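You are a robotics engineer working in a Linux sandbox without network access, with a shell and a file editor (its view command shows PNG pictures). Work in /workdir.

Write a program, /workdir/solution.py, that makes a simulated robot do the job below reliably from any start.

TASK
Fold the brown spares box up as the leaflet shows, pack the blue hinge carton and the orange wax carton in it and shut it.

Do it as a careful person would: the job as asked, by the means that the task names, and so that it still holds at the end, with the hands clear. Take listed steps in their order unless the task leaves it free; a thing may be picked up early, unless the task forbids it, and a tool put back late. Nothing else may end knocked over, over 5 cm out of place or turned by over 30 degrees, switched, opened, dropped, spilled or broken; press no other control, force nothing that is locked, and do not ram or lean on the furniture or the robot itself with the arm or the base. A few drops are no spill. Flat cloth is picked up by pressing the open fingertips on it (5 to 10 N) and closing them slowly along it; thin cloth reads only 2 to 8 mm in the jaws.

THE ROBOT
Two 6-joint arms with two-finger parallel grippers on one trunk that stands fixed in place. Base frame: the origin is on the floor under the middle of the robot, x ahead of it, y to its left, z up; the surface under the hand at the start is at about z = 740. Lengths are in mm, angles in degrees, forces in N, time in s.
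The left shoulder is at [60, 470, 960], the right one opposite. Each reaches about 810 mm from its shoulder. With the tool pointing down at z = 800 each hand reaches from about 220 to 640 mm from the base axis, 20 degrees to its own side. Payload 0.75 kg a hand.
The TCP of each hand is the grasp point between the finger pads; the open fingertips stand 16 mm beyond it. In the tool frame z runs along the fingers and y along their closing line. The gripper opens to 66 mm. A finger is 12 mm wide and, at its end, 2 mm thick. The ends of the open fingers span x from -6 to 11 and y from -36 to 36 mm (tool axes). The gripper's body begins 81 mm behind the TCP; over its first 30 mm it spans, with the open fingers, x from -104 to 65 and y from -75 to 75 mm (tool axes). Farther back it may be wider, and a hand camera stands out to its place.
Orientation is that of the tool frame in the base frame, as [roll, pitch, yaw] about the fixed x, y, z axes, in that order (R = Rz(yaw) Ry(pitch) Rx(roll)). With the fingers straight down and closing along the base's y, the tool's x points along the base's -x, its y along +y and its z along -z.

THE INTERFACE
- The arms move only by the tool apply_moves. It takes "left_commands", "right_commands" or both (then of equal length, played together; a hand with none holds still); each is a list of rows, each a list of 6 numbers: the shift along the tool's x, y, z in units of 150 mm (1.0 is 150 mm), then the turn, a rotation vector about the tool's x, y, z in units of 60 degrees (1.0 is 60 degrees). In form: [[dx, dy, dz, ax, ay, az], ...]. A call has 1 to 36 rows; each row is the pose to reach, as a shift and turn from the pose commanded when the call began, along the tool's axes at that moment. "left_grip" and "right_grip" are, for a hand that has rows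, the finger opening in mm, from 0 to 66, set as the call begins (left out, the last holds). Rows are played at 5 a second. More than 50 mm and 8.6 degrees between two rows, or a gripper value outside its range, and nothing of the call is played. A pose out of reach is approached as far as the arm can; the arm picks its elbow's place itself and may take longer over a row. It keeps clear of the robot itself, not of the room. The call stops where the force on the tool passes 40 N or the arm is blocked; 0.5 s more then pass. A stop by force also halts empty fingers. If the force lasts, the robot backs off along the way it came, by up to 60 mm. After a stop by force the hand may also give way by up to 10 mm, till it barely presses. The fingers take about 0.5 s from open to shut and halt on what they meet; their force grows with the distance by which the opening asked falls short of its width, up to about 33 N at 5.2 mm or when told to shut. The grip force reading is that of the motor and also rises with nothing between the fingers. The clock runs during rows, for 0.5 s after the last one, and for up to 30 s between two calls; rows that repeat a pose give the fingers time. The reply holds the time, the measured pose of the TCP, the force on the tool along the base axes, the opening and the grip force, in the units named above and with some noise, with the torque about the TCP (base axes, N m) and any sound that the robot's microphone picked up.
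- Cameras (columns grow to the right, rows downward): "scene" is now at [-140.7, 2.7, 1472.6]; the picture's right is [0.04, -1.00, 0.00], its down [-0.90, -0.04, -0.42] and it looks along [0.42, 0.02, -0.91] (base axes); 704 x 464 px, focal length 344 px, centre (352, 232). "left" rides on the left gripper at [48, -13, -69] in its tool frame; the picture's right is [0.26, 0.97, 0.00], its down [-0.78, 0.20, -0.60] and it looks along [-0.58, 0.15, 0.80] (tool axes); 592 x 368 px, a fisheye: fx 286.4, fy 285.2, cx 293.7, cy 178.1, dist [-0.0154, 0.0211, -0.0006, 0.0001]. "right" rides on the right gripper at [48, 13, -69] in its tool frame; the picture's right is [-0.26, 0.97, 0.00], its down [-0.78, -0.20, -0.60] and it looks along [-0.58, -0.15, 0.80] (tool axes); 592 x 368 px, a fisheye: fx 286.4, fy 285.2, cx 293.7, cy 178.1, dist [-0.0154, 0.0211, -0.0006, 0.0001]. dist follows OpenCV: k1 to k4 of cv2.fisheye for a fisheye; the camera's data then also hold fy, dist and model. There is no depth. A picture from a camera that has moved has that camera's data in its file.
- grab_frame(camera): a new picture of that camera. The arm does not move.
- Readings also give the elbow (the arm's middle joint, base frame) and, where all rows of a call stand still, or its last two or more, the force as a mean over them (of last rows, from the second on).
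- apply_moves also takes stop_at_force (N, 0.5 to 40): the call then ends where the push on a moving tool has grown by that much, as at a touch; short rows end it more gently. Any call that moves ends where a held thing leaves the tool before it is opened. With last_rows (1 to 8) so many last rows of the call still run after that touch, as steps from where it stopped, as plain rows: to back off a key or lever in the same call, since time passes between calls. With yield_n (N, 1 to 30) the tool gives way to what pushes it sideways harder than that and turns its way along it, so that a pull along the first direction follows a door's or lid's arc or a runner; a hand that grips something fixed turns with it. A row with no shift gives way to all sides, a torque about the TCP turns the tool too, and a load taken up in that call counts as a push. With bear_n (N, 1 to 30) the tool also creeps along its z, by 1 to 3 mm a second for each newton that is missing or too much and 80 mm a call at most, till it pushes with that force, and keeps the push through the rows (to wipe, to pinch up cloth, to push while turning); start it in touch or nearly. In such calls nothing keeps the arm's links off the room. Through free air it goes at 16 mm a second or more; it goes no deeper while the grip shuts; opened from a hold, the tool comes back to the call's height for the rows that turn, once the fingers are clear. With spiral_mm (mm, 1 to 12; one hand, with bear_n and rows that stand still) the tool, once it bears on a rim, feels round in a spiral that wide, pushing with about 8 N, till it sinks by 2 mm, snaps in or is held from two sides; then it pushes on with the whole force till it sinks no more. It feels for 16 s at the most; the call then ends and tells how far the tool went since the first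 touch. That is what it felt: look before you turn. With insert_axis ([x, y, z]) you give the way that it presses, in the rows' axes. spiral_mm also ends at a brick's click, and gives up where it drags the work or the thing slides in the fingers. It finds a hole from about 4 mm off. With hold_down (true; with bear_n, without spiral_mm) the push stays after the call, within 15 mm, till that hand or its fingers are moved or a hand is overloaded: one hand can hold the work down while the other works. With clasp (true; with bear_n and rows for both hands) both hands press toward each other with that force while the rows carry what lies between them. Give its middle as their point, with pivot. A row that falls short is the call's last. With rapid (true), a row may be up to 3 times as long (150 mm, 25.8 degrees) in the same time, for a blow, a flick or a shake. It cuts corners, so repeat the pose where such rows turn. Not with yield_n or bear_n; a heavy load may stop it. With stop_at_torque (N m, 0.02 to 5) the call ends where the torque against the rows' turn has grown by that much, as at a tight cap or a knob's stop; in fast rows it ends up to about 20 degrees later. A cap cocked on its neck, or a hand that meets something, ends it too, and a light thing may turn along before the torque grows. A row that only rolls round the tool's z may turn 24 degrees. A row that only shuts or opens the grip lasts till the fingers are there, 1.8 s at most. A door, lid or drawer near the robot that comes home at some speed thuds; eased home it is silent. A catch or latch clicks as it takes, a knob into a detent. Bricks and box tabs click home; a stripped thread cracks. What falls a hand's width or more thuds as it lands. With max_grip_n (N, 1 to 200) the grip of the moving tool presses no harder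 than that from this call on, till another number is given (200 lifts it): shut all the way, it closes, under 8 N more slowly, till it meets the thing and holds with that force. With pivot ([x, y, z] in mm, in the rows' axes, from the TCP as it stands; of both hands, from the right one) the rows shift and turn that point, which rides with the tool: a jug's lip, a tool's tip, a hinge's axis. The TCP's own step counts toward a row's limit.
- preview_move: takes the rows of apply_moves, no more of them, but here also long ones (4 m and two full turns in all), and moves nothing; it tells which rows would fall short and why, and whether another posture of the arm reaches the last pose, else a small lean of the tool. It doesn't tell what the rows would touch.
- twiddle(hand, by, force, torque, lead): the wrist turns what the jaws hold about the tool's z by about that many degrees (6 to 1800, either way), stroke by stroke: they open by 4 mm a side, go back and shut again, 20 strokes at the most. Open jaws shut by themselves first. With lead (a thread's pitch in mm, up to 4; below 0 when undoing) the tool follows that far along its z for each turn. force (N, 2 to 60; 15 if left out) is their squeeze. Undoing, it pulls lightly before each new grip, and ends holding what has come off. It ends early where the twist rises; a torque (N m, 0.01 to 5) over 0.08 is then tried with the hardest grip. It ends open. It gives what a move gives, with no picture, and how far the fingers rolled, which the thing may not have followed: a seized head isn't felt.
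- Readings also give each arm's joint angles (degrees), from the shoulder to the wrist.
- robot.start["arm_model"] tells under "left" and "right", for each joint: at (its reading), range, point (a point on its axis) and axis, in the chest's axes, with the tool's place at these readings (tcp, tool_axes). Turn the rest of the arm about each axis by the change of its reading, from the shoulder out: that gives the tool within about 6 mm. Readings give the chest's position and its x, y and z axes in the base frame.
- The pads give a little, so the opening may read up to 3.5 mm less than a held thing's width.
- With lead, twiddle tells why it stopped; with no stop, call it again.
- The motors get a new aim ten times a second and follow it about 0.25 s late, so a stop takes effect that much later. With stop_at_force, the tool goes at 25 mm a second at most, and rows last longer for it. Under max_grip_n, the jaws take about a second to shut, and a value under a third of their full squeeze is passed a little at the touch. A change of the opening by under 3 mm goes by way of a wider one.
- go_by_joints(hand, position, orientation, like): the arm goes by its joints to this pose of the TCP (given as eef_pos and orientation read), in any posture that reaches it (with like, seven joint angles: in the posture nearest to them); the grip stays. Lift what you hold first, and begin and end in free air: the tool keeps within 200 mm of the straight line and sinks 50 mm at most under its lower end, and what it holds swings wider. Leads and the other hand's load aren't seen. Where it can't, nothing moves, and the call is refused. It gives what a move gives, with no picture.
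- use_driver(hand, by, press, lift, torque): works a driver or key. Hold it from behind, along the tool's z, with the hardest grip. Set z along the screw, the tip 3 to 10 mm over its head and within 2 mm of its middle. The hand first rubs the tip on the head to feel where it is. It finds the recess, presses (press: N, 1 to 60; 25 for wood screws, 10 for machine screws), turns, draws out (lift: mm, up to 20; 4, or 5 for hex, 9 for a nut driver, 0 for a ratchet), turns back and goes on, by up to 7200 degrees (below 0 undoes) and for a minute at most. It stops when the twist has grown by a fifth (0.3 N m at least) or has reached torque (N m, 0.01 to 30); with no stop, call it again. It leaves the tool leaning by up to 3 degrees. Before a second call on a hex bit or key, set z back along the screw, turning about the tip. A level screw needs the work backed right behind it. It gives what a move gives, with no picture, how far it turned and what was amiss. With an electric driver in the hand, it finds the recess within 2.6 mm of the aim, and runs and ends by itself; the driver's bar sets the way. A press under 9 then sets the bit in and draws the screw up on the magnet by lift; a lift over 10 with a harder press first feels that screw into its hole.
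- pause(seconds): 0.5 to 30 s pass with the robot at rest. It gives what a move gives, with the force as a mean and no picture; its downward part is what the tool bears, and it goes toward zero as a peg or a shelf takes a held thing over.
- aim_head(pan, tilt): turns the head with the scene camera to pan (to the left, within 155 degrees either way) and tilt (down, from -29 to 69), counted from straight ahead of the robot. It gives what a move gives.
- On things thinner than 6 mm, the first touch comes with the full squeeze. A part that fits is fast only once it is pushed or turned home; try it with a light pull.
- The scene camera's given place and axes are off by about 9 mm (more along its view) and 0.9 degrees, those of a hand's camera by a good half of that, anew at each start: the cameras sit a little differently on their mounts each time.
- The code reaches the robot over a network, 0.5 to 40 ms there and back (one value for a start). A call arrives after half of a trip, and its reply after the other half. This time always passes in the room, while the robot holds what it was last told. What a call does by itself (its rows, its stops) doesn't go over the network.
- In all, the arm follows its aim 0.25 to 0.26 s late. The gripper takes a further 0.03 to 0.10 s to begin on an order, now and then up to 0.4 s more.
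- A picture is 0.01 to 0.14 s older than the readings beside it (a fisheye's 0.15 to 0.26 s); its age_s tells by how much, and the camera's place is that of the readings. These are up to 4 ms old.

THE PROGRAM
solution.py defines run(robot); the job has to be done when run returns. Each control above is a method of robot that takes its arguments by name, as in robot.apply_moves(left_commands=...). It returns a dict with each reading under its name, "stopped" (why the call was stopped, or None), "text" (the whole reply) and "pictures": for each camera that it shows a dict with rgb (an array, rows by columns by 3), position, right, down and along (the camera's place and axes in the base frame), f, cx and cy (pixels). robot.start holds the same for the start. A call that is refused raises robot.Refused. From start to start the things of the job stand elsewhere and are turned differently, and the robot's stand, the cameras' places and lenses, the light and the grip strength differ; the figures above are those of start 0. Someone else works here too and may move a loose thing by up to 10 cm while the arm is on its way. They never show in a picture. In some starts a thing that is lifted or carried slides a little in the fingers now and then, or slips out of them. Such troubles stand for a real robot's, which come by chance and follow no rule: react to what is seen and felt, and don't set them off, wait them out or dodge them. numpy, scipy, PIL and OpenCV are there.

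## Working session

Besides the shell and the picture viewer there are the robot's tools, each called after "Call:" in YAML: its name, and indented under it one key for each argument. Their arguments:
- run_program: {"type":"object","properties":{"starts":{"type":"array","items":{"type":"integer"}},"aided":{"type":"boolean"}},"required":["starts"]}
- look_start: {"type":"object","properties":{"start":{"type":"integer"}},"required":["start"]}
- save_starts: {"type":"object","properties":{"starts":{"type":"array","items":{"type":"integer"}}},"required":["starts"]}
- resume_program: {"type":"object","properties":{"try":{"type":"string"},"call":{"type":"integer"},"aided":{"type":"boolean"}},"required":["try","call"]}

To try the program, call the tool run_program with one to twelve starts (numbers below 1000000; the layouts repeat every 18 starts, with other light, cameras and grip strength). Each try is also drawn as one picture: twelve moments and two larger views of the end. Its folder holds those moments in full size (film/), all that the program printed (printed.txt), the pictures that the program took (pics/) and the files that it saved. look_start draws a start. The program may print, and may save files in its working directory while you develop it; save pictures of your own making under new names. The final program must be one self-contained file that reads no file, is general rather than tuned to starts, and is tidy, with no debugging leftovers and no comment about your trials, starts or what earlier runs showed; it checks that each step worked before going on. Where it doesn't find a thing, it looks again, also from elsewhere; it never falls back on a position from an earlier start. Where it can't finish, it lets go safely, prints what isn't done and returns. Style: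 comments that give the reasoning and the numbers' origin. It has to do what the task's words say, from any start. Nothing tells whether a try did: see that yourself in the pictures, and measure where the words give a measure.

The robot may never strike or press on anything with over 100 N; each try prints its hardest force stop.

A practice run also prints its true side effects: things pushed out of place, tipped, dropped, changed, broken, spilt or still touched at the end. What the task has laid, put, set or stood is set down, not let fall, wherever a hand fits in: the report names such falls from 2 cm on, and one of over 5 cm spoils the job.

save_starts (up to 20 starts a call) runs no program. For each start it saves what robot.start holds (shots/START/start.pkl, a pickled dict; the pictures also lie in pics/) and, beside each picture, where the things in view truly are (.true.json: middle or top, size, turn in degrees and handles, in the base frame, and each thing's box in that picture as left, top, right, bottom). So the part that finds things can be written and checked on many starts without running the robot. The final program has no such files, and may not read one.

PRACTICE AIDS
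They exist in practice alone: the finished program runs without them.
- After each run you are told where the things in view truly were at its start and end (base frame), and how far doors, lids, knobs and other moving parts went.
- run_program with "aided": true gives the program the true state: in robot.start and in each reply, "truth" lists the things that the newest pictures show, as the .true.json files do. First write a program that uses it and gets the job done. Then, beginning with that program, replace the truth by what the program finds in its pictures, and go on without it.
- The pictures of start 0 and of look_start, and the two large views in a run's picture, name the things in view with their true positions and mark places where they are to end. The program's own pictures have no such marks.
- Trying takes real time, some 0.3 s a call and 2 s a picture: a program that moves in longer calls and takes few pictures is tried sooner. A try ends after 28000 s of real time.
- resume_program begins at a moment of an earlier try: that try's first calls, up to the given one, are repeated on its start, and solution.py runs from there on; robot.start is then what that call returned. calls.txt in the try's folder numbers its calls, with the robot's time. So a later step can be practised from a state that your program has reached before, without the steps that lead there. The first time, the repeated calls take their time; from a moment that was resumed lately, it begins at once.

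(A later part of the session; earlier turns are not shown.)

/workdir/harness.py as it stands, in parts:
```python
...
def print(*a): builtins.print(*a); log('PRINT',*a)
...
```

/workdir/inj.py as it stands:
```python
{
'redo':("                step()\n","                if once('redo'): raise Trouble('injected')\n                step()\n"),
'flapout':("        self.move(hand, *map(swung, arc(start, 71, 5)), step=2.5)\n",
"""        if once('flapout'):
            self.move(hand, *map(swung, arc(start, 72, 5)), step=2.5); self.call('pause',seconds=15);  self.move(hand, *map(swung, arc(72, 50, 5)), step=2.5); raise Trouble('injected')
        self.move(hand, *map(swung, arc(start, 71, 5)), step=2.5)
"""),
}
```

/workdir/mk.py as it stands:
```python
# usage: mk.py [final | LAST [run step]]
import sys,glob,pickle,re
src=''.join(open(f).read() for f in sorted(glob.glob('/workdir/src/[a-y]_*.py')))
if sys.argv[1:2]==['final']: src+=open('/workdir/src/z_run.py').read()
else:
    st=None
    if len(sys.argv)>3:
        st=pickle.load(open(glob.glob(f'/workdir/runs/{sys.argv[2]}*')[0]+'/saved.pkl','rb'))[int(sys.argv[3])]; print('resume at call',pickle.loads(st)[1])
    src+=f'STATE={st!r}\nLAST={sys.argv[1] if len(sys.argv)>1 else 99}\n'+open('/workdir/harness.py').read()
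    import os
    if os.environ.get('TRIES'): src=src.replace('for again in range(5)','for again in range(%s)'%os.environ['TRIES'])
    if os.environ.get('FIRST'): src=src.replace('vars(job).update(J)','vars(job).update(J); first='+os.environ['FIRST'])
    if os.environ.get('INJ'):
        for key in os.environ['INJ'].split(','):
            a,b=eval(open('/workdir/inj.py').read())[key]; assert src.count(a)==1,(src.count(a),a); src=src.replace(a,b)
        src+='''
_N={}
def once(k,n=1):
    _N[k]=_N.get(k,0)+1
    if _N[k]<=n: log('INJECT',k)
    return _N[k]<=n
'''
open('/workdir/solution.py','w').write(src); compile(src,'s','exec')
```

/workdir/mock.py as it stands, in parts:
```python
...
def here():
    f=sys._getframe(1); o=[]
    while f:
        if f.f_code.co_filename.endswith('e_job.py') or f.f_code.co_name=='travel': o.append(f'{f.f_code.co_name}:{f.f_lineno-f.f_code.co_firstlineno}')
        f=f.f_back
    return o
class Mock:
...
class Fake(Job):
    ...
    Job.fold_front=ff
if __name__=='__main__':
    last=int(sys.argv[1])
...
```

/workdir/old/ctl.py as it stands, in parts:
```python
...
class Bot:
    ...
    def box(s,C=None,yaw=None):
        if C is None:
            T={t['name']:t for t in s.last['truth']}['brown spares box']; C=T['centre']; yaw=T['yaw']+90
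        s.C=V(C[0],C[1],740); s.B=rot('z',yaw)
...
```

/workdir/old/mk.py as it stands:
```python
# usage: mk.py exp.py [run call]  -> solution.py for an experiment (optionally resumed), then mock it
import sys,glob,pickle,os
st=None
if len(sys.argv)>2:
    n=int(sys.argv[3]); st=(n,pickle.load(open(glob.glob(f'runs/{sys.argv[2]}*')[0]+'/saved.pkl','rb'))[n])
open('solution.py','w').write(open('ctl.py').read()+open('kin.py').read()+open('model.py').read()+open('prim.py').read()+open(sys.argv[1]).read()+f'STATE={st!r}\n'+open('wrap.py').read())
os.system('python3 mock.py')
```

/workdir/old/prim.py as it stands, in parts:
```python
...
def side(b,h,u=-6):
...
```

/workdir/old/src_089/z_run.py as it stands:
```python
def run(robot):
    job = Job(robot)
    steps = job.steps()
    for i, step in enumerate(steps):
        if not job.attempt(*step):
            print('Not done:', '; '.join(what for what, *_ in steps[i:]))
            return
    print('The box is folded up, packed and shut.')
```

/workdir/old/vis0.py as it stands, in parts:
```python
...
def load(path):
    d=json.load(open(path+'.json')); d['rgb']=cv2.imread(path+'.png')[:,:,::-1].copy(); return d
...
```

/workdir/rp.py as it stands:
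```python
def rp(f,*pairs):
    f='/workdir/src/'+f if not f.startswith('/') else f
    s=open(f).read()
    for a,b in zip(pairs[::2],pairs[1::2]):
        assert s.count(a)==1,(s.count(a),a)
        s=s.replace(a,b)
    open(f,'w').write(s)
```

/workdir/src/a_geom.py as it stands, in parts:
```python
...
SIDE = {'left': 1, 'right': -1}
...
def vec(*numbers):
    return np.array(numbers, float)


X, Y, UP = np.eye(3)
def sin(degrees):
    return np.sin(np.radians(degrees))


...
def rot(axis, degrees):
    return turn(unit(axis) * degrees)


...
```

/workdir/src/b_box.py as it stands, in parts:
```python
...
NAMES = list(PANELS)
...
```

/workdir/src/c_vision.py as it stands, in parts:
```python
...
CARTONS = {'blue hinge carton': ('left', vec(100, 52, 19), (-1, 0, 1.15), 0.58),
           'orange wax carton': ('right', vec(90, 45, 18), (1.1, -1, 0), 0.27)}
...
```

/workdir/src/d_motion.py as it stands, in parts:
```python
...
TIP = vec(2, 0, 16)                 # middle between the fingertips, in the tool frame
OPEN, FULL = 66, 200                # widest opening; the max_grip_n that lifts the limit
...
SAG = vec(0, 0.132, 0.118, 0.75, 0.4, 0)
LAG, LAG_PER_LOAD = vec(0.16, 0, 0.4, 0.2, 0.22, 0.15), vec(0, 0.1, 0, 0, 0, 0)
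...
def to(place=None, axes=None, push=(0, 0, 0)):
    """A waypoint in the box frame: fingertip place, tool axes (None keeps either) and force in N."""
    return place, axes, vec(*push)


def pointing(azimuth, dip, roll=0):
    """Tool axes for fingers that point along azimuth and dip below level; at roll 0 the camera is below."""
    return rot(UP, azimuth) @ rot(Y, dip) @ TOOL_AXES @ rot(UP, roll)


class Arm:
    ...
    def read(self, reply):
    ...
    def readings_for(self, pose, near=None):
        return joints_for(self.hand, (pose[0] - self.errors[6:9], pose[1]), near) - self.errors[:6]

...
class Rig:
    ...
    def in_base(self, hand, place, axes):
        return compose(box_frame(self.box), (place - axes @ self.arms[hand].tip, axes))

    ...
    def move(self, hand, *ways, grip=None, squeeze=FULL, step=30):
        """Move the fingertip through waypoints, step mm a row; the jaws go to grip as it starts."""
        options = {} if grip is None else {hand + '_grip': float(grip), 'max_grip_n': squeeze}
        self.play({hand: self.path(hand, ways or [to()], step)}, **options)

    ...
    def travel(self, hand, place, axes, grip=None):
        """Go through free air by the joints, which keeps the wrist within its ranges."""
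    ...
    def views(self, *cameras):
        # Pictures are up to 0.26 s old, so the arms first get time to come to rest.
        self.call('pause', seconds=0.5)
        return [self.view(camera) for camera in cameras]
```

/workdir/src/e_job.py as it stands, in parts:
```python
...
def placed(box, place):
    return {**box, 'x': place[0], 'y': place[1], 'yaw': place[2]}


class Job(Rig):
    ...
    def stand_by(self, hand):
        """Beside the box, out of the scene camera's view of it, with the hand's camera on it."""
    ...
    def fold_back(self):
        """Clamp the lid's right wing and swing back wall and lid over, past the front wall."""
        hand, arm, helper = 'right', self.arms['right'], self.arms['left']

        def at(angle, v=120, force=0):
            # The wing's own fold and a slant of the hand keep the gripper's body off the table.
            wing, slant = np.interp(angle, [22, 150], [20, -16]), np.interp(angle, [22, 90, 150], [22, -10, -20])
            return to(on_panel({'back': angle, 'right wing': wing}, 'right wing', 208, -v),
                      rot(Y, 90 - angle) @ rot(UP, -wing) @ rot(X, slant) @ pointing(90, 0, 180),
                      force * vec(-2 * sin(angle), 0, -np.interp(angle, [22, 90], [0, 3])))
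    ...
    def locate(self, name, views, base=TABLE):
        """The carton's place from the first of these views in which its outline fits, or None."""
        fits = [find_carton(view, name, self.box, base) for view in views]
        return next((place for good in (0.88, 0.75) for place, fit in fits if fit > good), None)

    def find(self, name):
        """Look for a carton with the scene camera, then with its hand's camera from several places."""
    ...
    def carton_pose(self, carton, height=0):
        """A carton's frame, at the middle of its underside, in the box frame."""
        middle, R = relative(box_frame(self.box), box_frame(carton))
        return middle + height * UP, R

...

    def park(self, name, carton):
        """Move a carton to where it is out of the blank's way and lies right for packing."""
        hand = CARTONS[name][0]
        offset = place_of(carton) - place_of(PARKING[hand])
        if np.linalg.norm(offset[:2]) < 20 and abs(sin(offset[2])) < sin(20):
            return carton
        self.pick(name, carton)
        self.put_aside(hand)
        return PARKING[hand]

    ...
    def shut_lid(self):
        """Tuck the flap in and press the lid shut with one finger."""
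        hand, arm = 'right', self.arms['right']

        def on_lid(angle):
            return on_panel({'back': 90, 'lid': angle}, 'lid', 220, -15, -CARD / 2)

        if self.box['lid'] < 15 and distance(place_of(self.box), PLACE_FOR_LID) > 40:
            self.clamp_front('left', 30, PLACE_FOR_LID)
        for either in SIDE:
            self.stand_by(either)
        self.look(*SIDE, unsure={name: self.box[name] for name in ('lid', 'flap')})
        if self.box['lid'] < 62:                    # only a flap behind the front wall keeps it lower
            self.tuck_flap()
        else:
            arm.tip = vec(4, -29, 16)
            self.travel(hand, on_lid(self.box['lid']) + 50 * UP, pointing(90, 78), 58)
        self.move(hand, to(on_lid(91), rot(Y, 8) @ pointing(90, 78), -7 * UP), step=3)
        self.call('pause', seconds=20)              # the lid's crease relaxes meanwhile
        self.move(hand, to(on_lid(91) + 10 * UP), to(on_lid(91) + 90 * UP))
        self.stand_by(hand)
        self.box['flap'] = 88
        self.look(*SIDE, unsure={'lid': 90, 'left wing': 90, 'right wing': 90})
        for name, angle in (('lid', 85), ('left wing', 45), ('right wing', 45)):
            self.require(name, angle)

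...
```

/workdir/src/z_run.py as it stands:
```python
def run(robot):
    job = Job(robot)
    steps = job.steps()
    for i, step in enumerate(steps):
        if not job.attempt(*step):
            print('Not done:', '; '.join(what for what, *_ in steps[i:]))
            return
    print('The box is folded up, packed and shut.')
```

```bash
cd /workdir && python3 - <<'EOF'
from rp import rp
rp('e_job.py', '''    def park(self, name, carton):
        """Move a carton to where it is out of the blank's way and lies right for packing."""
        hand = CARTONS[name][0]
''', '''    def rake_out(self, name, carton):
        """Draw a carton away from the chest plate with both fingertips behind its near side."""
        hand, size = CARTONS[name][:2]

        def behind(outward, height):
            azimuth = carton['yaw'] % 180 - 90 - self.box['yaw']
            offset = rot(UP, azimuth) @ vec(outward - size[1] / 2 - 14, 0, height)
            return to(self.carton_pose(carton, size[2])[0] + offset, pointing(azimuth, 115))

        self.arms[hand].tip = TIP
        self.travel(hand, *behind(40, 90)[:2], 50)
        carton = self.locate(name, self.views(hand)) or carton
        self.move(hand, behind(0, 10), behind(0, -7), behind(70, -7), behind(65, 90), step=12)
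        self.stand_by(hand)
        return self.find(name)

    def park(self, name, carton):
        """Move a carton to where it is out of the blank's way and lies right for packing."""
        hand = CARTONS[name][0]
        if carton['x'] - 76 * abs(sin(carton['yaw'])) < 194:        # the finger rail would have no room
            carton = self.rake_out(name, carton)
''')
EOF
cat > t6.py <<'EOF'
import sys; sys.argv=['x']; src=open('mock.py').read(); exec(src[:src.index("if __name__")])
SAG*=0; LAG*=0; LAG_PER_LOAD*=0
for n,name,k in [(11,1,(248,-329,85)),(11,1,(225,-250,100)),(11,1,(225,-400,70)),(11,1,(240,-470,120)),(11,1,(240,-200,60)),(11,0,(230,440,90)),(11,0,(230,470,-70)),(11,0,(250,520,60)),(11,0,(250,350,120))]:
    m=Mock(n); job=m.job=Fake(m); job.box=dict(x=425,y=0,yaw=0,**{k:90 for k in NAMES[1:] if k not in ('lid','flap','left wing','right wing')}); name=list(CARTONS)[name]; h=CARTONS[name][0]
    m.cart[name]=placed({},k); print(n,name,k)
    for e in SIDE: job.stand_by(e)
    _m=job.move
    def mv(hand,*w,**k):
        print('   q',[job.arms[h].readings_for(job.in_base(h,*x[:2])).round().astype(int).tolist() for x in w]); _m(hand,*w,**k)
    job.move=mv
    try: job.rake_out(name,m.cart[name])
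    except Trouble as e: print('  TROUBLE',e)
EOF
python3 t6.py
```

```text
11 orange wax carton (248, -329, 85)
   q [[29, 17, 136, 18, 50, 20], [29, 20, 136, 19, 46, 18], [22, 26, 123, 14, 54, 17], [23, 10, 122, 12, 71, 22]]
  7 r rake_out:12 f+-oran 0 f--oran 0
11 orange wax carton (225, -250, 100)
   q [[46, 21, 128, 18, 53, 22], [46, 24, 128, 19, 50, 21], [40, 30, 114, 14, 59, 20], [40, 16, 113, 13, 73, 24]]
  7 r rake_out:12 f+-oran 0 f--oran 0 f+-chest 5
11 orange wax carton (225, -400, 70)
   q [[13, 11, 148, 19, 44, 16], [13, 15, 148, 21, 40, 14], [5, 21, 135, 14, 48, 14], [6, 2, 134, 11, 67, 19]]
  7 r rake_out:12 f+-oran 0 f--chest 0 f--oran 0
11 orange wax carton (240, -470, 120)
   q [[7, 12, 147, -13, 46, -12], [7, 16, 146, -14, 42, -10], [12, 22, 133, -10, 50, -10], [12, 4, 131, -8, 69, -13]]
  7 r rake_out:12 f+-oran 0 f--oran 0
11 orange wax carton (240, -200, 60)
   q [[47, 22, 125, 36, 45, 48], [47, 25, 125, 37, 43, 46], [36, 28, 119, 31, 48, 42], [36, 13, 118, 26, 62, 51]]
  7 r rake_out:12 f+-oran 0 f--oran 0
11 blue hinge carton (230, 440, 90)
   q [[8, 11, 148, 4, 46, 4], [8, 15, 148, 5, 42, 3], [6, 21, 133, 3, 50, 3], [6, 3, 132, 3, 70, 4]]
  7 l rake_out:12 f+-blue 0 f--blue 0
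11 blue hinge carton (230, 470, -70)
   q [[-5, 10, 149, 9, 45, 8], [-5, 15, 149, 10, 41, 7], [-8, 21, 134, 6, 50, 6], [-8, 2, 133, 5, 69, 9]]
  7 l rake_out:12 f+-chest 2 f+-blue 0 f--blue 0
11 blue hinge carton (250, 520, 60)
   q [[-6, 12, 145, -20, 45, -18], [-6, 16, 145, -22, 41, -16], [2, 22, 133, -15, 49, -16], [2, 4, 131, -12, 68, -21]]
  7 l rake_out:12 f+-blue 0 f--blue 0
11 blue hinge carton (250, 350, 120)
   q [[22, 14, 142, 28, 44, 28], [22, 18, 142, 30, 41, 25], [11, 22, 131, 22, 48, 23], [12, 5, 130, 18, 66, 31]]
  7 l rake_out:12 f+-blue 0 f--blue 0
```

```bash
cd /workdir && python3 - <<'EOF'
from rp import rp
rp('e_job.py', 'pointing(azimuth, 115))', 'pointing(azimuth, 118))', '*behind(40, 90)[:2], 50)', '*behind(40, 90)[:2], 40)', 'behind(70, -7), behind(65, 90)', 'behind(60, -7), behind(55, 90)')
EOF
python3 t6.py | grep -v "  q"; python3 mk.py 99; tail -12 harness.py
```

```text
11 orange wax carton (248, -329, 85)
  7 r rake_out:12 f+-oran 0 f--oran 0
11 orange wax carton (225, -250, 100)
  7 r rake_out:12 f+-oran 0 f--oran 0 f+-chest 7
11 orange wax carton (225, -400, 70)
  7 r rake_out:12 f+-oran 0 f--chest 3 f--oran 0
11 orange wax carton (240, -470, 120)
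  7 r rake_out:12 f+-oran 0 f--oran 0
11 orange wax carton (240, -200, 60)
  7 r rake_out:12 f+-oran 0 f--oran 0
11 blue hinge carton (230, 440, 90)
  7 l rake_out:12 f+-blue 0 f--blue 0
11 blue hinge carton (230, 470, -70)
  7 l rake_out:12 f+-blue 0 f--blue 0 f+-chest 5
11 blue hinge carton (250, 520, 60)
  7 l rake_out:12 f+-blue 0 f--blue 0
11 blue hinge carton (250, 350, 120)
  7 l rake_out:12 f+-blue 0 f--blue 0
    try:
        for i,(what,step,folds) in enumerate(steps):
            if i<first: continue
            saved[i]=pickle.dumps((i,r.n,{h:vars(a) for h,a in job.arms.items()},{k:v for k,v in vars(job).items() if k not in ('robot','arms')}))
            log(f'STEP {i} {what} after call {r.n} t={r.last["t"]:.0f}')
            if i>=LAST: break
            if not job.attempt(what,step,folds): print('gave up',what); break
        else: print('DONE')
    except Exception: builtins.print(traceback.format_exc()[-400:])
    import resource; log('PEAK MB',resource.getrusage(0).ru_maxrss//1024,'cpu',time.process_time())
    pickle.dump(saved,open('saved.pkl','wb'))
    pickle.dump((job.taken,job.looks),open('pics.pkl','wb'))
```

Call:
run_program:
  starts: [47]
  aided: true

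```text
start 47: the program ran to its end; ended at 1047 s after 548 calls; force stops 0; side effects: none; picture: runs/090_start47/film.png
truly, at the start (base frame, mm): brown spares box middle [358.0, 20.0, 741.0], turned -63.0 degrees; blue hinge carton middle [368.0, 291.0, 749.0], turned 166.0 degrees; brown spares box inside top [362.0, 22.0, 743.0], turned -63.0 degrees; orange wax carton middle [398.0, -280.0, 749.0], turned 38.0 degrees; brown spares box left outer wall middle [294.0, 144.0, 741.0], turned to 0.0 degrees (shut 90.0, open 0.0); brown spares box left wall top middle [278.0, 175.0, 741.0], turned to 0.0 degrees (shut 90.0, open 0.0); brown spares box left back ear middle [382.0, 184.0, 741.0], turned to 0.0 degrees (shut 90.0, open 0.0); brown spares box left inner wall middle [262.0, 206.0, 741.0], turned to 0.0 degrees (shut 90.0, open 0.0); brown spares box right front ear middle [334.0, -144.0, 741.0], turned to -0.0 degrees (shut 90.0, open 0.0); brown spares box left front ear middle [210.0, 95.0, 741.0], turned to -0.0 degrees (shut 90.0, open 0.0); brown spares box right outer wall middle [422.0, -104.0, 741.0], turned to 0.0 degrees (shut 90.0, open 0.0); brown spares box right wall top middle [438.0, -135.0, 741.0], turned to 0.0 degrees (shut 90.0, open 0.0); brown spares box back wall middle [445.0, 65.0, 741.0], turned to -0.0 degrees (shut 90.0, open 0.0); brown spares box front wall middle [271.0, -25.0, 741.0], turned to 0.0 degrees (shut 90.0, open 0.0); brown spares box right inner wall middle [454.0, -166.0, 741.0], turned to 0.0 degrees (shut 90.0, open 0.0); brown spares box left lid wing middle [477.0, 217.0, 741.0], turned to 0.0 degrees (shut 90.0, open 0.0)
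truly, at the end (base frame, mm): brown spares box left wall top middle [375.0, 105.0, 804.0], turned to 91.5 degrees (shut 90.0, open 0.0); brown spares box right wall top middle [377.0, -105.0, 804.0], turned to 91.0 degrees (shut 90.0, open 0.0); brown spares box left outer wall middle [375.0, 108.0, 773.0], turned to 89.6 degrees (shut 90.0, open 0.0); brown spares box right outer wall middle [377.0, -109.0, 773.0], turned to 89.6 degrees (shut 90.0, open 0.0); brown spares box left lid wing middle [375.0, 97.0, 779.0], turned to 89.1 degrees (shut 90.0, open 0.0); brown spares box left inner wall middle [375.0, 101.0, 773.0], turned to 87.8 degrees (shut 90.0, open 0.0); brown spares box right lid wing middle [376.0, -98.0, 779.0], turned to 89.1 degrees (shut 90.0, open 0.0); brown spares box right inner wall middle [377.0, -102.0, 773.0], turned to 88.4 degrees (shut 90.0, open 0.0); brown spares box lid middle [376.0, 0.0, 802.0], turned to 90.8 degrees (shut 90.0, open 0.0); brown spares box front wall middle [309.0, -1.0, 773.0], turned to 89.1 degrees (shut 90.0, open 0.0); brown spares box back wall middle [442.0, 0.0, 773.0], turned to 91.2 degrees (shut 90.0, open 0.0)
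truly, parts that move: brown spares box left outer wall turns from 90 (shut) to 0 (open) degrees: 0 at the start, -2.4 to 90.4 on the way, 89.6 at the end; brown spares box left wall top turns from 90 (shut) to 0 (open) degrees: 0 at the start, -0.9 to 98.1 on the way, 91.5 at the end; brown spares box left back ear turns from 90 (shut) to 0 (open) degrees: 0 at the start, -69.8 to 146.6 on the way, 89.6 at the end; brown spares box left inner wall turns from 90 (shut) to 0 (open) degrees: 0 at the start, 0 to 109.3 on the way, 87.8 at the end; brown spares box right front ear turns from 90 (shut) to 0 (open) degrees: -0 at the start, -57.5 to 146.9 on the way, 89.6 at the end; brown spares box left front ear turns from 90 (shut) to 0 (open) degrees: -0 at the start, -57.5 to 149.3 on the way, 89.6 at the end; brown spares box right outer wall turns from 90 (shut) to 0 (open) degrees: 0 at the start, -2 to 90.4 on the way, 89.6 at the end; brown spares box right wall top turns from 90 (shut) to 0 (open) degrees: 0 at the start, -1 to 98.8 on the way, 91 at the end
DONE
```

```bash
cd /workdir && sed -n '/^STEP 14/,/^STEP 16/p' runs/090_start47/log.txt | cut -c1-190; grep -E "^STEP|CARTON" runs/090_start47/log.txt | head -20 | cut -c1-150
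```

```text
STEP 14 pack the blue hinge carton after call 395 t=723
#396 let_go:6 R[-67 -61 31] e[ 1.5 -1.9 -1.5] F[-4 -4 6] w1.8/32 |
#397 let_go:7 R[-104 -88 100] e[-0.6  1.4  0.5] F[7 10 -4] w29.8/0 |
#398~stand_by:7 R[-76 -289 189] e[ 0.7 -0.1 -1.4] F[9 4 -2] w65.8/0 |
CARTON blue 87 [324.8 442.   89.7] ([323.0, 437.0, 749.0], 90.0, 0) ['0.95']
#401~pick:7 L[-107 443 96] e[0.  0.8 0.9] F[1 1 5] w65.7/0 |
CARTON blue 88 [324.3 437.8  90.6] ([323.0, 437.0, 749.0], 90.0, 0) ['0.99']
#404~pick:12 L[-108 438 76] e[-0.4  0.1  1.3] F[2 1 4] w65.7/0 |
#405 pick:13 L[-108 438 6] e[-0.6 -0.7  0.6] F[1 1 5] w65.7/0 |
#406 pick:16 L[-108 438 5] e[-0.9 -0.6 -0.3] F[3 0 3] w51.4/19 |
CARTON blue 89 [324.1 437.8  90.2] ([323.0, 437.0, 749.0], 90.0, 0) ['0.99']
SEAT [-0.   0.2 -0. ]
#409 pick:19 L[-111 438 17] e[-3.4 -0.6 -2.2] F[4 0 -9] w51.4/20 |
LOOK28 #411 [427.3  -0.5  -0.3] err [0.9 2.5 0.5]
#413 carry:4 L[-30 185 18] e[-0.   0.  -0.8] F[-6 5 4] w51.4/18 |
LOOK29 #415 [427.3  -0.5  -0.3] err [0.9 2.5 0.5]
CARTON blue 92 [397.6 185.2  -1.5] ([395.0, 180.0, 763.0], 179.0, 0) ['0.99']
SEAT [-0.5 -0.5 -0.4]
#418 pack:24 L[3 35 21] e[ 0.4  2.  -0.8] F[2 -1 3] w51.4/19 |
#419 set_down:3 L[2 36 7] e[-0.2  2.8 -0.6] F[-8 10 8] w51.4/19 |
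#420 set_down:7 L[2 36 7] e[-0.3  2.5 -0.5] F[-2 4 1] w59.4/0 |
#421 set_down:8 L[-23 32 109] e[-1.  -1.2  1.7] F[11 -15 -4] w59.4/0 |
#422~packed:5 L[-44 149 190] e[ 1.4 -1.3  0.2] F[10 -9 -1] w66.0/0 |
CARTON blue 94 [427.9  31.    0. ] ([425.0, 31.0, 752.0], 179.0, 0) ['0.92']
CARTON blue 94 [428.5  34.7  -1. ] ([425.0, 31.0, 752.0], 179.0, 0) ['0.96']
#426~stand_by:7 L[-78 291 190] e[ 0.8  0.7 -0.4] F[9 -3 -2] w66.0/0 |
STEP 15 pack the orange wax carton after call 426 t=776
CARTON oran 95 [ 288.  -291.5   90.2] ([284.0, -292.0, 749.0], 90.0, 0) ['0.98']
#429~pick:7 R[-137 -291 95] e[0.5 0.3 0.1] F[1 1 5] w65.8/0 |
CARTON oran 96 [ 288. -290.   90.] ([284.0, -292.0, 749.0], 90.0, 0) ['0.98']
#432~pick:12 R[-138 -290 76] e[-0.3 -0.1  0.7] F[1 1 4] w65.8/0 |
#433 pick:13 R[-139 -290 5] e[-1.5  0.5  0.3] F[2 1 5] w65.8/0 |
#434 pick:16 R[-139 -290 5] e[-1.   0.1 -0.2] F[1 1 3] w44.2/18 |
CARTON oran 97 [ 288.7 -289.7   91.2] ([283.0, -292.0, 749.0], 90.0, 0) ['0.96']
SEAT [0.3 0.7 0. ]
#437 pick:19 R[-141 -291 18] e[-3.3 -0.9 -1.4] F[3 2 -9] w44.2/19 |
LOOK30 #439 [428.   -0.6  -0.5] err [1.7 3.1 0.3]
#441 carry:4 R[-29 -185 19] e[ 0.9  0.1 -0.4] F[-5 -6 5] w44.2/18 |
LOOK31 #443 [427.9  -0.8  -0.4] err [1.5 2.8 0.3]
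CARTON oran 100 [ 402.2 -183.9  179.8] ([395.0, -188.0, 763.0], 0.0, 5) ['0.95']
SEAT [ 4.5 -1.9  1.1]
#446 pack:24 R[5 -36 20] e[ 2.5 -2.7 -2. ] F[0 -1 3] w44.2/18 |
#447 set_down:3 R[6 -35 10] e[ 3.8 -2.1  2.2] F[1 0 7] w44.3/18 |
#448 set_down:7 R[4 -35 7] e[ 2.3 -2.3 -1.1] F[0 2 3] w52.3/0 |
#449 set_down:8 R[-23 -32 109] e[-0.5  0.7  1.5] F[10 15 -3] w52.3/0 |
#450~packed:5 R[-44 -150 189] e[ 0.9  0.4 -0.7] F[9 9 0] w66.0/0 |
CARTON oran 102 [433.8 -35.8   0.3] ([431.0, -40.0, 752.0], 0.0, 0) ['0.95']
CARTON oran 102 [440.7 -40.2   8.4] ([431.0, -40.0, 752.0], 0.0, 0) ['0.82']
#454~stand_by:7 R[-76 -289 189] e[-0.2  0.3 -0.8] F[8 4 -2] w66.0/0 |
STEP 16 fold the tuck flap after call 454 t=821
STEP 0 find the blank after call 2 t=2
STEP 1 move the cartons aside after call 60 t=105
CARTON blue 18 [371.  295.4 165.5] ([368.0, 291.0, 749.0], 166.0, 0) ['0.95']
CARTON blue 19 [369.  294.4 165.8] ([368.0, 291.0, 749.0], 166.0, 0) ['0.99']
CARTON blue 20 [366.3 293.6 166. ] ([368.0, 291.0, 749.0], 166.0, 0) ['0.98']
CARTON oran 21 [ 402.  -278.    40.9] ([398.0, -280.0, 749.0], 38.0, 0) ['0.95']
CARTON oran 22 [ 400.8 -277.7   38.9] ([398.0, -280.0, 749.0], 38.0, 0) ['0.99']
CARTON oran 23 [ 401.4 -276.4   39.4] ([398.0, -280.0, 749.0], 38.0, 0) ['0.98']
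STEP 2 bring the blank within reach after call 94 t=160
STEP 3 start the back wall after call 114 t=191
STEP 4 move the cartons aside after call 137 t=227
STEP 5 start the front wall after call 137 t=227
STEP 6 fold up the front wall after call 161 t=264
STEP 7 fold up the back wall after call 179 t=306
STEP 8 fold in the left ears after call 218 t=398
STEP 9 fold in the right ears after call 259 t=470
STEP 10 raise the right wall after call 301 t=546
STEP 11 lock the right wall after call 324 t=582
STEP 12 raise the left wall after call 343 t=625
STEP 13 lock the left wall after call 376 t=679
```

```bash
cd /workdir && python3 - <<'EOF'
s=open('inj.py').read().rstrip()[:-1]
s+='''
'near':("        carton = self.find(name)\\n        inside",
"""        if once('near'+name):
            c=self.find(name); size=CARTONS[name][1]; top=self.carton_pose(c,size[2])[0]; ax=pointing(0,118); arm.tip=TIP
            p=top+vec(size[1]/2+12,0,-9); d=vec(c['x']-(228 if s>0 else 240)+7,0,0)
            self.travel(hand,p+70*UP,ax,50); self.move(hand,to(p),to(p-d+(0,0 if s>0 else 10,0),pointing(0 if s>0 else 15,118)),to(p-d+(30,0,80)),step=12); self.stand_by(hand)
        carton = self.find(name)
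        inside"""),
}'''
open('inj.py','w').write(s)
EOF
INJ=near python3 mk.py 16 090_start47 14
```

```text
resume at call 395
```

Call:
resume_program:
  try: "090_start47"
  call: 395
  aided: true

```text
start 47: the program ran to its end; ended at 899 s after 97 calls; force stops 0; side effects: none; picture: runs/091_start47/film.png
truly, at the start (base frame, mm): brown spares box middle [358.0, 20.0, 741.0], turned -63.0 degrees; blue hinge carton middle [368.0, 291.0, 749.0], turned 166.0 degrees; brown spares box inside top [362.0, 22.0, 743.0], turned -63.0 degrees; orange wax carton middle [398.0, -280.0, 749.0], turned 38.0 degrees; brown spares box left outer wall middle [294.0, 144.0, 741.0], turned to 0.0 degrees (shut 90.0, open 0.0); brown spares box left wall top middle [278.0, 175.0, 741.0], turned to 0.0 degrees (shut 90.0, open 0.0); brown spares box left back ear middle [382.0, 184.0, 741.0], turned to 0.0 degrees (shut 90.0, open 0.0); brown spares box left inner wall middle [262.0, 206.0, 741.0], turned to 0.0 degrees (shut 90.0, open 0.0); brown spares box right front ear middle [334.0, -144.0, 741.0], turned to -0.0 degrees (shut 90.0, open 0.0); brown spares box left front ear middle [210.0, 95.0, 741.0], turned to -0.0 degrees (shut 90.0, open 0.0); brown spares box right outer wall middle [422.0, -104.0, 741.0], turned to 0.0 degrees (shut 90.0, open 0.0); brown spares box right wall top middle [438.0, -135.0, 741.0], turned to 0.0 degrees (shut 90.0, open 0.0); brown spares box back wall middle [445.0, 65.0, 741.0], turned to -0.0 degrees (shut 90.0, open 0.0); brown spares box front wall middle [271.0, -25.0, 741.0], turned to 0.0 degrees (shut 90.0, open 0.0); brown spares box right inner wall middle [454.0, -166.0, 741.0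], turned to 0.0 degrees (shut 90.0, open 0.0); brown spares box left lid wing middle [477.0, 217.0, 741.0], turned to 0.0 degrees (shut 90.0, open 0.0)
truly, at the end (base frame, mm): brown spares box middle [426.0, -4.0, 741.0], turned -91.0 degrees; blue hinge carton middle [428.0, 32.0, 752.0], turned 179.0 degrees; brown spares box inside top [430.0, -4.0, 743.0], turned -91.0 degrees; orange wax carton middle [431.0, -39.0, 752.0], turned 0.0 degrees; brown spares box right lid wing middle [501.0, -125.0, 871.0], turned to -2.8 degrees (shut 90.0, open 0.0); brown spares box left lid wing middle [503.0, 116.0, 871.0], turned to 0.1 degrees (shut 90.0, open 0.0); brown spares box right wall top middle [425.0, -109.0, 804.0], turned to 91.5 degrees (shut 90.0, open 0.0); brown spares box left wall top middle [428.0, 102.0, 804.0], turned to 91.5 degrees (shut 90.0, open 0.0); brown spares box right front ear middle [388.0, -108.0, 772.0], turned to 89.6 degrees (shut 90.0, open 0.0); brown spares box right outer wall middle [425.0, -112.0, 773.0], turned to 89.6 degrees (shut 90.0, open 0.0); brown spares box left outer wall middle [428.0, 105.0, 773.0], turned to 89.6 degrees (shut 90.0, open 0.0); brown spares box right inner wall middle [425.0, -105.0, 773.0], turned to 87.9 degrees (shut 90.0, open 0.0); brown spares box left inner wall middle [428.0, 98.0, 773.0], turned to 87.9 degrees (shut 90.0, open 0.0); brown spares box right back ear middle [464.0, -109.0, 774.0], turned to 89.6 degrees (shut 90.0, open 0.0); brown spares box left back ear middle [467.0, 101.0, 774.0], turned to 89.6 degrees (shut 90.0, open 0.0); brown spares box tuck flap middle [507.0, -5.0, 962.0], turned to -0.0 degrees (shut 90.0, open 0.0)
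truly, parts that move: brown spares box left outer wall turns from 90 (shut) to 0 (open) degrees: 0 at the start, -2.4 to 90.4 on the way, 89.6 at the end; brown spares box left wall top turns from 90 (shut) to 0 (open) degrees: 0 at the start, -0.9 to 98.1 on the way, 91.5 at the end; brown spares box left back ear turns from 90 (shut) to 0 (open) degrees: 0 at the start, -69.8 to 146.6 on the way, 89.6 at the end; brown spares box left inner wall turns from 90 (shut) to 0 (open) degrees: 0 at the start, 0 to 109.3 on the way, 87.9 at the end; brown spares box right front ear turns from 90 (shut) to 0 (open) degrees: -0 at the start, -57.5 to 146.9 on the way, 89.6 at the end; brown spares box left front ear turns from 90 (shut) to 0 (open) degrees: -0 at the start, -57.5 to 149.3 on the way, 89.6 at the end; brown spares box right outer wall turns from 90 (shut) to 0 (open) degrees: 0 at the start, -2 to 90.4 on the way, 89.6 at the end; brown spares box right wall top turns from 90 (shut) to 0 (open) degrees: 0 at the start, -1 to 98.8 on the way, 91.5 at the end
```

```bash
cd /workdir && cut -c1-150 runs/091_start47/log.txt | grep -v -E "set_down|packed|LOOK|carry"
```

```text
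STEP 14 pack the blue hinge carton after call 395 t=723
#396 let_go:6 R[-67 -61 31] e[ 1.5 -1.9 -1.4] F[-3 -4 6] w1.8/33 | x=426 y=-3 yaw=-1 rfe=90 front=90 ri=88 rt=92 ro=90 rbe=90 back=86 rw=-3 lfe=90 li=
#397 let_go:7 R[-103 -88 100] e[0.2 1.4 0.9] F[9 9 -3] w29.8/0 |
#398~stand_by:7 R[-77 -289 189] e[ 0.2  0.3 -1.1] F[10 4 -1] w65.8/0 | lo=90 lbe=90
INJECT nearblue hinge carton
CARTON blue 0 [324.5 442.   89.7] ([323.0, 437.0, 749.0], 90.0, 0) ['0.95']
#401~pack:14 L[-69 442 79] e[ 0.4 -0.9 -0.8] F[-10 -1 2] w49.7/0 |
#402 pack:14 L[-142 443 90] e[ 0.2 -0.  -0.3] F[-1 -1 -8] w49.7/0 |
#403~stand_by:7 L[-81 290 189] e[-0.8 -0.4 -0.8] F[10 -2 1] w65.7/0 |
CARTON blue 1 [228.6 442.   90. ] ([230.0, 437.0, 749.0], 89.0, 0) ['0.97']
#406~rake_out:10 L[-204 443 110] e[-0.9  1.   0.7] F[1 -1 3] w39.6/0 |
CARTON blue 2 None ([230.0, 437.0, 749.0], 89.0, 0) ['0.00']
#409 rake_out:12 L[-189 442 109] e[-0.6  0.1  0.1] F[-1 0 -7] w39.6/0 |
#410~stand_by:7 L[-81 291 190] e[ 0.1 -0.  -0.3] F[1 0 -6] w65.7/0 |
CARTON blue 3 [281.3 442.2  87.6] ([280.0, 437.0, 749.0], 90.0, 0) ['0.94']
#413~pick:7 L[-150 442 95] e[ 0.7 -0.4 -0.3] F[9 -1 -3] w65.7/0 |
CARTON blue 4 [280.2 440.9  89.8] ([280.0, 437.0, 749.0], 90.0, 0) ['0.96']
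#416~pick:12 L[-151 442 76] e[0.8 1.1 0.8] F[2 1 5] w65.7/0 |
#417 pick:13 L[-152 441 6] e[-0.5 -0.3  1.2] F[2 1 5] w65.7/0 |
#418 pick:16 L[-153 441 5] e[-1.4 -0.2  0.3] F[0 1 8] w51.4/19 |
CARTON blue 5 [277.8 441.8  89.1] ([278.0, 437.0, 749.0], 90.0, 0) ['0.99']
SEAT [ 0.9 -2.4  0. ]
#421 pick:19 L[-154 441 18] e[-2.8 -0.1 -0.6] F[3 -1 -11] w51.4/20 |
#427~pick:7 L[-107 441 96] e[0.  0.6 0.7] F[-8 -2 1] w66.0/0 |
CARTON blue 6 [324.  440.5  90. ] ([322.0, 438.0, 749.0], 90.0, 0) ['0.95']
#430~pick:12 L[-108 442 76] e[-0.3  0.8  1. ] F[2 1 5] w66.0/0 |
#431 pick:13 L[-108 442 5] e[-0.7  0.8 -0.2] F[2 1 4] w66.0/0 |
#432 pick:16 L[-109 442 4] e[-1.5  0.7 -0.9] F[0 -1 2] w51.4/19 |
CARTON blue 7 [323.6 439.5  89.6] ([322.0, 438.0, 749.0], 90.0, 0) ['0.99']
SEAT [1.  0.3 0.2]
#435 pick:19 L[-111 442 17] e[-3.8  0.8 -1.6] F[4 0 -9] w51.4/19 |
CARTON blue 10 [399.8 184.9  -1.4] ([398.0, 180.0, 764.0], 179.0, 1) ['0.99']
SEAT [0.2 0.3 0.2]
#444 pack:28 L[1 35 19] e[-0.1  2.7 -2.1] F[1 -1 3] w51.4/20 |
CARTON blue 12 [429.5  33.9  -0.5] ([428.0, 32.0, 752.0], 179.0, 0) ['0.89']
CARTON blue 12 [429.6  35.2  -1.1] ([428.0, 32.0, 752.0], 179.0, 0) ['0.97']
#452~stand_by:7 L[-79 290 189] e[ 0.6 -0.  -0.8] F[10 -4 -2] w66.0/0 |
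STEP 15 pack the orange wax carton after call 452 t=828
INJECT nearorange wax carton
CARTON oran 13 [ 287.3 -291.8   90.4] ([284.0, -292.0, 749.0], 90.0, 0) ['0.97']
#455~pack:14 R[-103 -294 79] e[ 0.7 -1.2  0.1] F[-8 -5 1] w49.8/0 |
#456 pack:14 R[-128 -293 88] e[ 0.7 -0.2 -1.3] F[0 1 -7] w49.8/0 |
#457~stand_by:7 R[-76 -290 189] e[-0.1  0.1 -1. ] F[9 4 0] w65.8/0 |
CARTON oran 14 [ 242.3 -293.6  104.5] ([239.0, -294.0, 749.0], 104.0, 0) ['0.98']
#460~rake_out:10 R[-180 -293 108] e[0.2 0.6 0.5] F[-7 -5 1] w39.8/0 |
CARTON oran 15 [ 242.8 -291.8  104.2] ([239.0, -294.0, 749.0], 104.0, 0) ['0.98']
#463 rake_out:12 R[-164 -288 109] e[1.1 0.  0.9] F[0 1 -7] w39.8/0 |
#464~stand_by:7 R[-76 -290 190] e[-0.1  0.3 -0.3] F[9 4 0] w65.8/0 |
CARTON oran 16 [ 294.6 -279.8  105. ] ([292.0, -281.0, 749.0], 105.0, 0) ['0.98']
#467~pick:7 R[-131 -280 94] e[-0.3 -0.2 -0.7] F[1 1 4] w65.8/0 |
CARTON oran 17 [ 295.6 -278.3  104. ] ([292.0, -281.0, 749.0], 105.0, 0) ['0.97']
#470~pick:12 R[-130 -279 75] e[ 0.3  0.  -0.4] F[2 0 4] w65.8/0 |
#471 pick:13 R[-132 -279 5] e[-1.3 -0.1  0.3] F[2 0 5] w65.8/0 |
#472 pick:16 R[-132 -278 4] e[-2.   0.4 -0.5] F[4 1 3] w44.1/19 |
CARTON oran 18 [ 293.9 -276.9  103.7] ([289.0, -281.0, 749.0], 105.0, 0) ['0.97']
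SEAT [ 1.7 -1.2  0.5]
#475 pick:19 R[-135 -280 17] e[-4.3 -0.8 -1.8] F[1 0 -8] w44.1/19 |
CARTON oran 21 [ 396.6 -185.   181.6] ([394.0, -187.0, 764.0], 0.0, 1) ['0.98']
SEAT [-0.3 -0.5  0.9]
#484 pack:28 R[7 -34 20] e[ 3.7 -2.4 -1.9] F[1 2 4] w44.1/19 |
CARTON oran 23 [432.6 -35.1  -0.7] ([431.0, -39.0, 752.0], 0.0, 0) ['0.94']
CARTON oran 23 [439.4 -40.7   9.9] ([431.0, -39.0, 752.0], 0.0, 0) ['0.83']
#492~stand_by:7 R[-76 -289 189] e[ 0.   0.3 -0.6] F[9 3 0] w66.0/0 |
STEP 16 fold the tuck flap after call 492 t=898
PEAK MB 220 cpu 15.068688283
```

View /workdir/runs/091_start47/film.png

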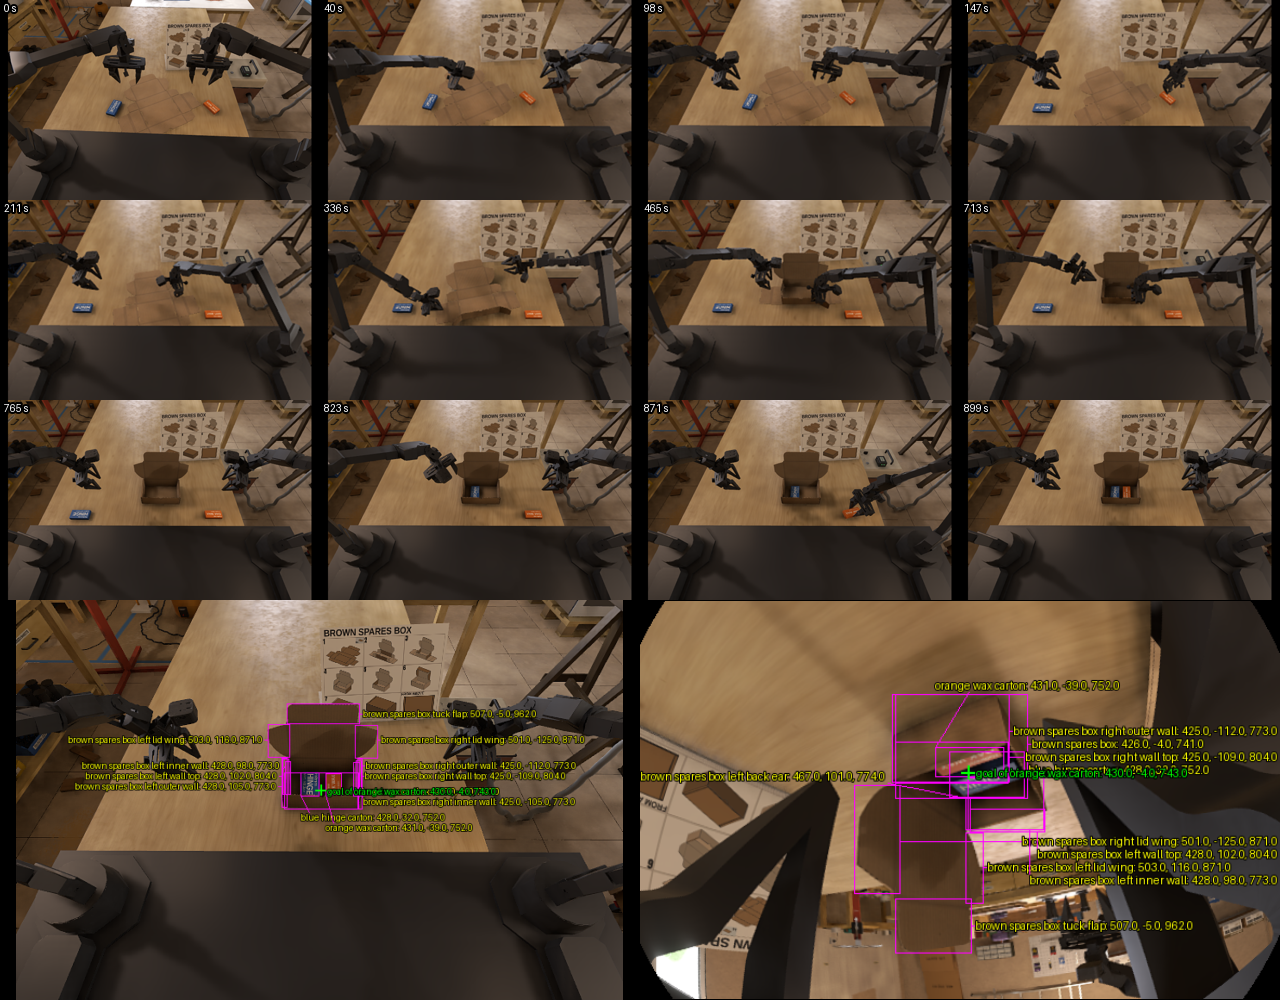

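```bash
cd /workdir && cat > t8.py <<'EOF'
exec(open('/workdir/dv.py').read())
taken,looks=pickle.load(open('runs/091_start47/pics.pkl','rb'))
ims=[]
for i in (2,15):
    t=taken[i]; pic={**t['picture'],'rgb':cv2.imdecode(t['picture']['rgb'],1)}
    name=list(CARTONS)[i>5]; _,size,weights,thr=CARTONS[name]
    c=np.log(pic['rgb']+5.)@np.array(weights); m=((c-np.median(c[20:120,150:450]))/thr>1)
    ims.append(np.hstack([pic['rgb'][...,::-1],np.dstack([m*255]*3).astype(np.uint8)]))
cv2.imwrite('v/x.png',np.vstack(ims))
EOF
python3 t8.py
```

```text
(no output)
```

View /workdir/v/x.png

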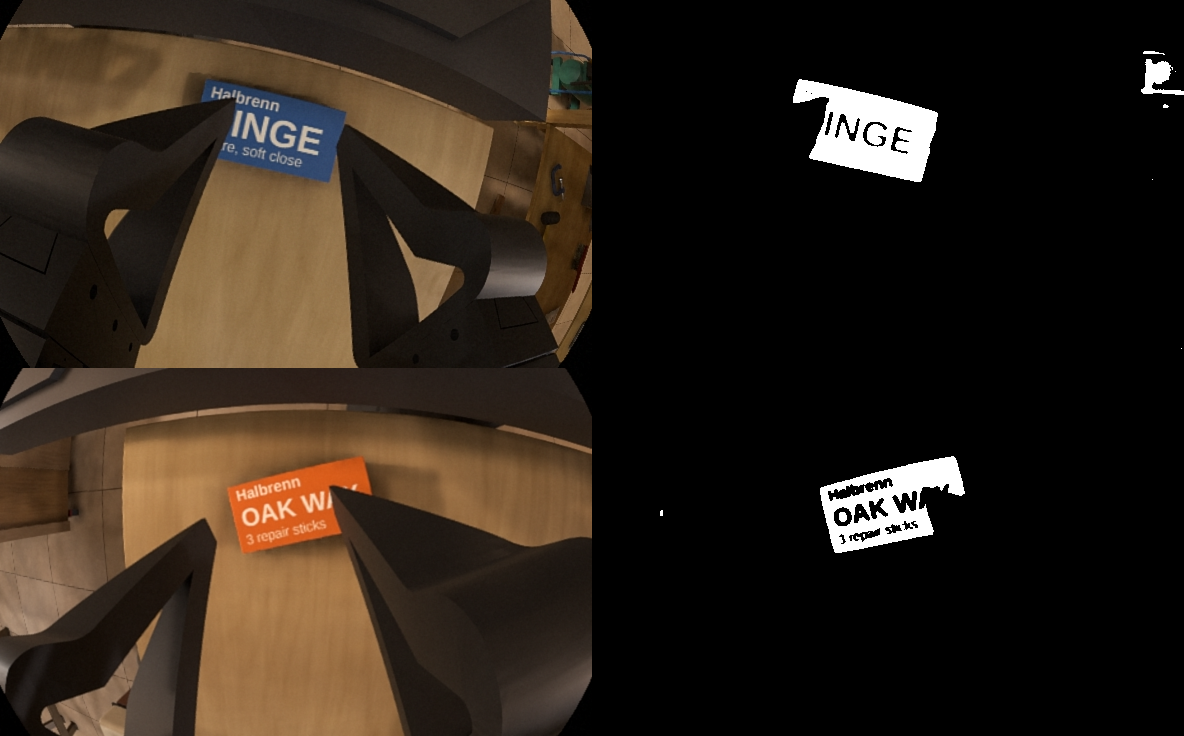

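```bash
cd /workdir && python3 - <<'EOF'
import re
s=open('src/e_job.py').read()
a=s.index('    def rake_out'); b=s.index('    def park(self')
s=s[:a]+'''    def rake_out(self, name, carton):
        """Draw a carton away from the chest plate, with both fingertips behind its near edge or else on its top."""
        hand, size = CARTONS[name][:2]

        def at(outward, height):
            azimuth = carton['yaw'] % 180 - 90 - self.box['yaw']
            inward = min(size[1] / 2 + 14, carton['x'] - 196)       # the fingers keep 20 mm off the plate
            offset = rot(UP, azimuth) @ vec(outward - inward, 0, height)
            return to(self.carton_pose(carton, size[2])[0] + offset, pointing(azimuth, 118))

        self.arms[hand].tip = TIP
        self.travel(hand, *at(50, 90)[:2], OPEN)
        carton = self.locate(name, self.views(hand)) or carton
        self.move(hand, at(0, 10), at(0, -6), at(60, -6), at(55, 90), grip=40, step=12)
        self.stand_by(hand)
        return self.find(name)

'''+s[b:]
open('src/e_job.py','w').write(s)
s=open('inj.py').read().replace("(228 if s>0 else 240)","(206 if s>0 else 216)"); open('inj.py','w').write(s)
EOF
python3 t6.py | grep -v "  q"; INJ=near python3 mk.py 16 090_start47 14
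```

```text
11 orange wax carton (248, -329, 85)
  7 r rake_out:13 f+-oran 0 f--oran 0
11 orange wax carton (225, -250, 100)
  7 r rake_out:13 f+-oran 0 f--oran 0
11 orange wax carton (225, -400, 70)
  7 r rake_out:13 f+-oran 0 f--oran 0
11 orange wax carton (240, -470, 120)
  7 r rake_out:13 f+-oran 0 f--oran 0
11 orange wax carton (240, -200, 60)
  7 r rake_out:13 f+-oran 0 f--oran 0
11 blue hinge carton (230, 440, 90)
  7 l rake_out:13 f+-blue 0 f--blue 0
11 blue hinge carton (230, 470, -70)
  7 l rake_out:13 f+-blue 0 f--blue 0
11 blue hinge carton (250, 520, 60)
  7 l rake_out:13 f+-blue 0 f--blue 0
11 blue hinge carton (250, 350, 120)
  7 l rake_out:13 f+-blue 0 f--blue 0
resume at call 395
```

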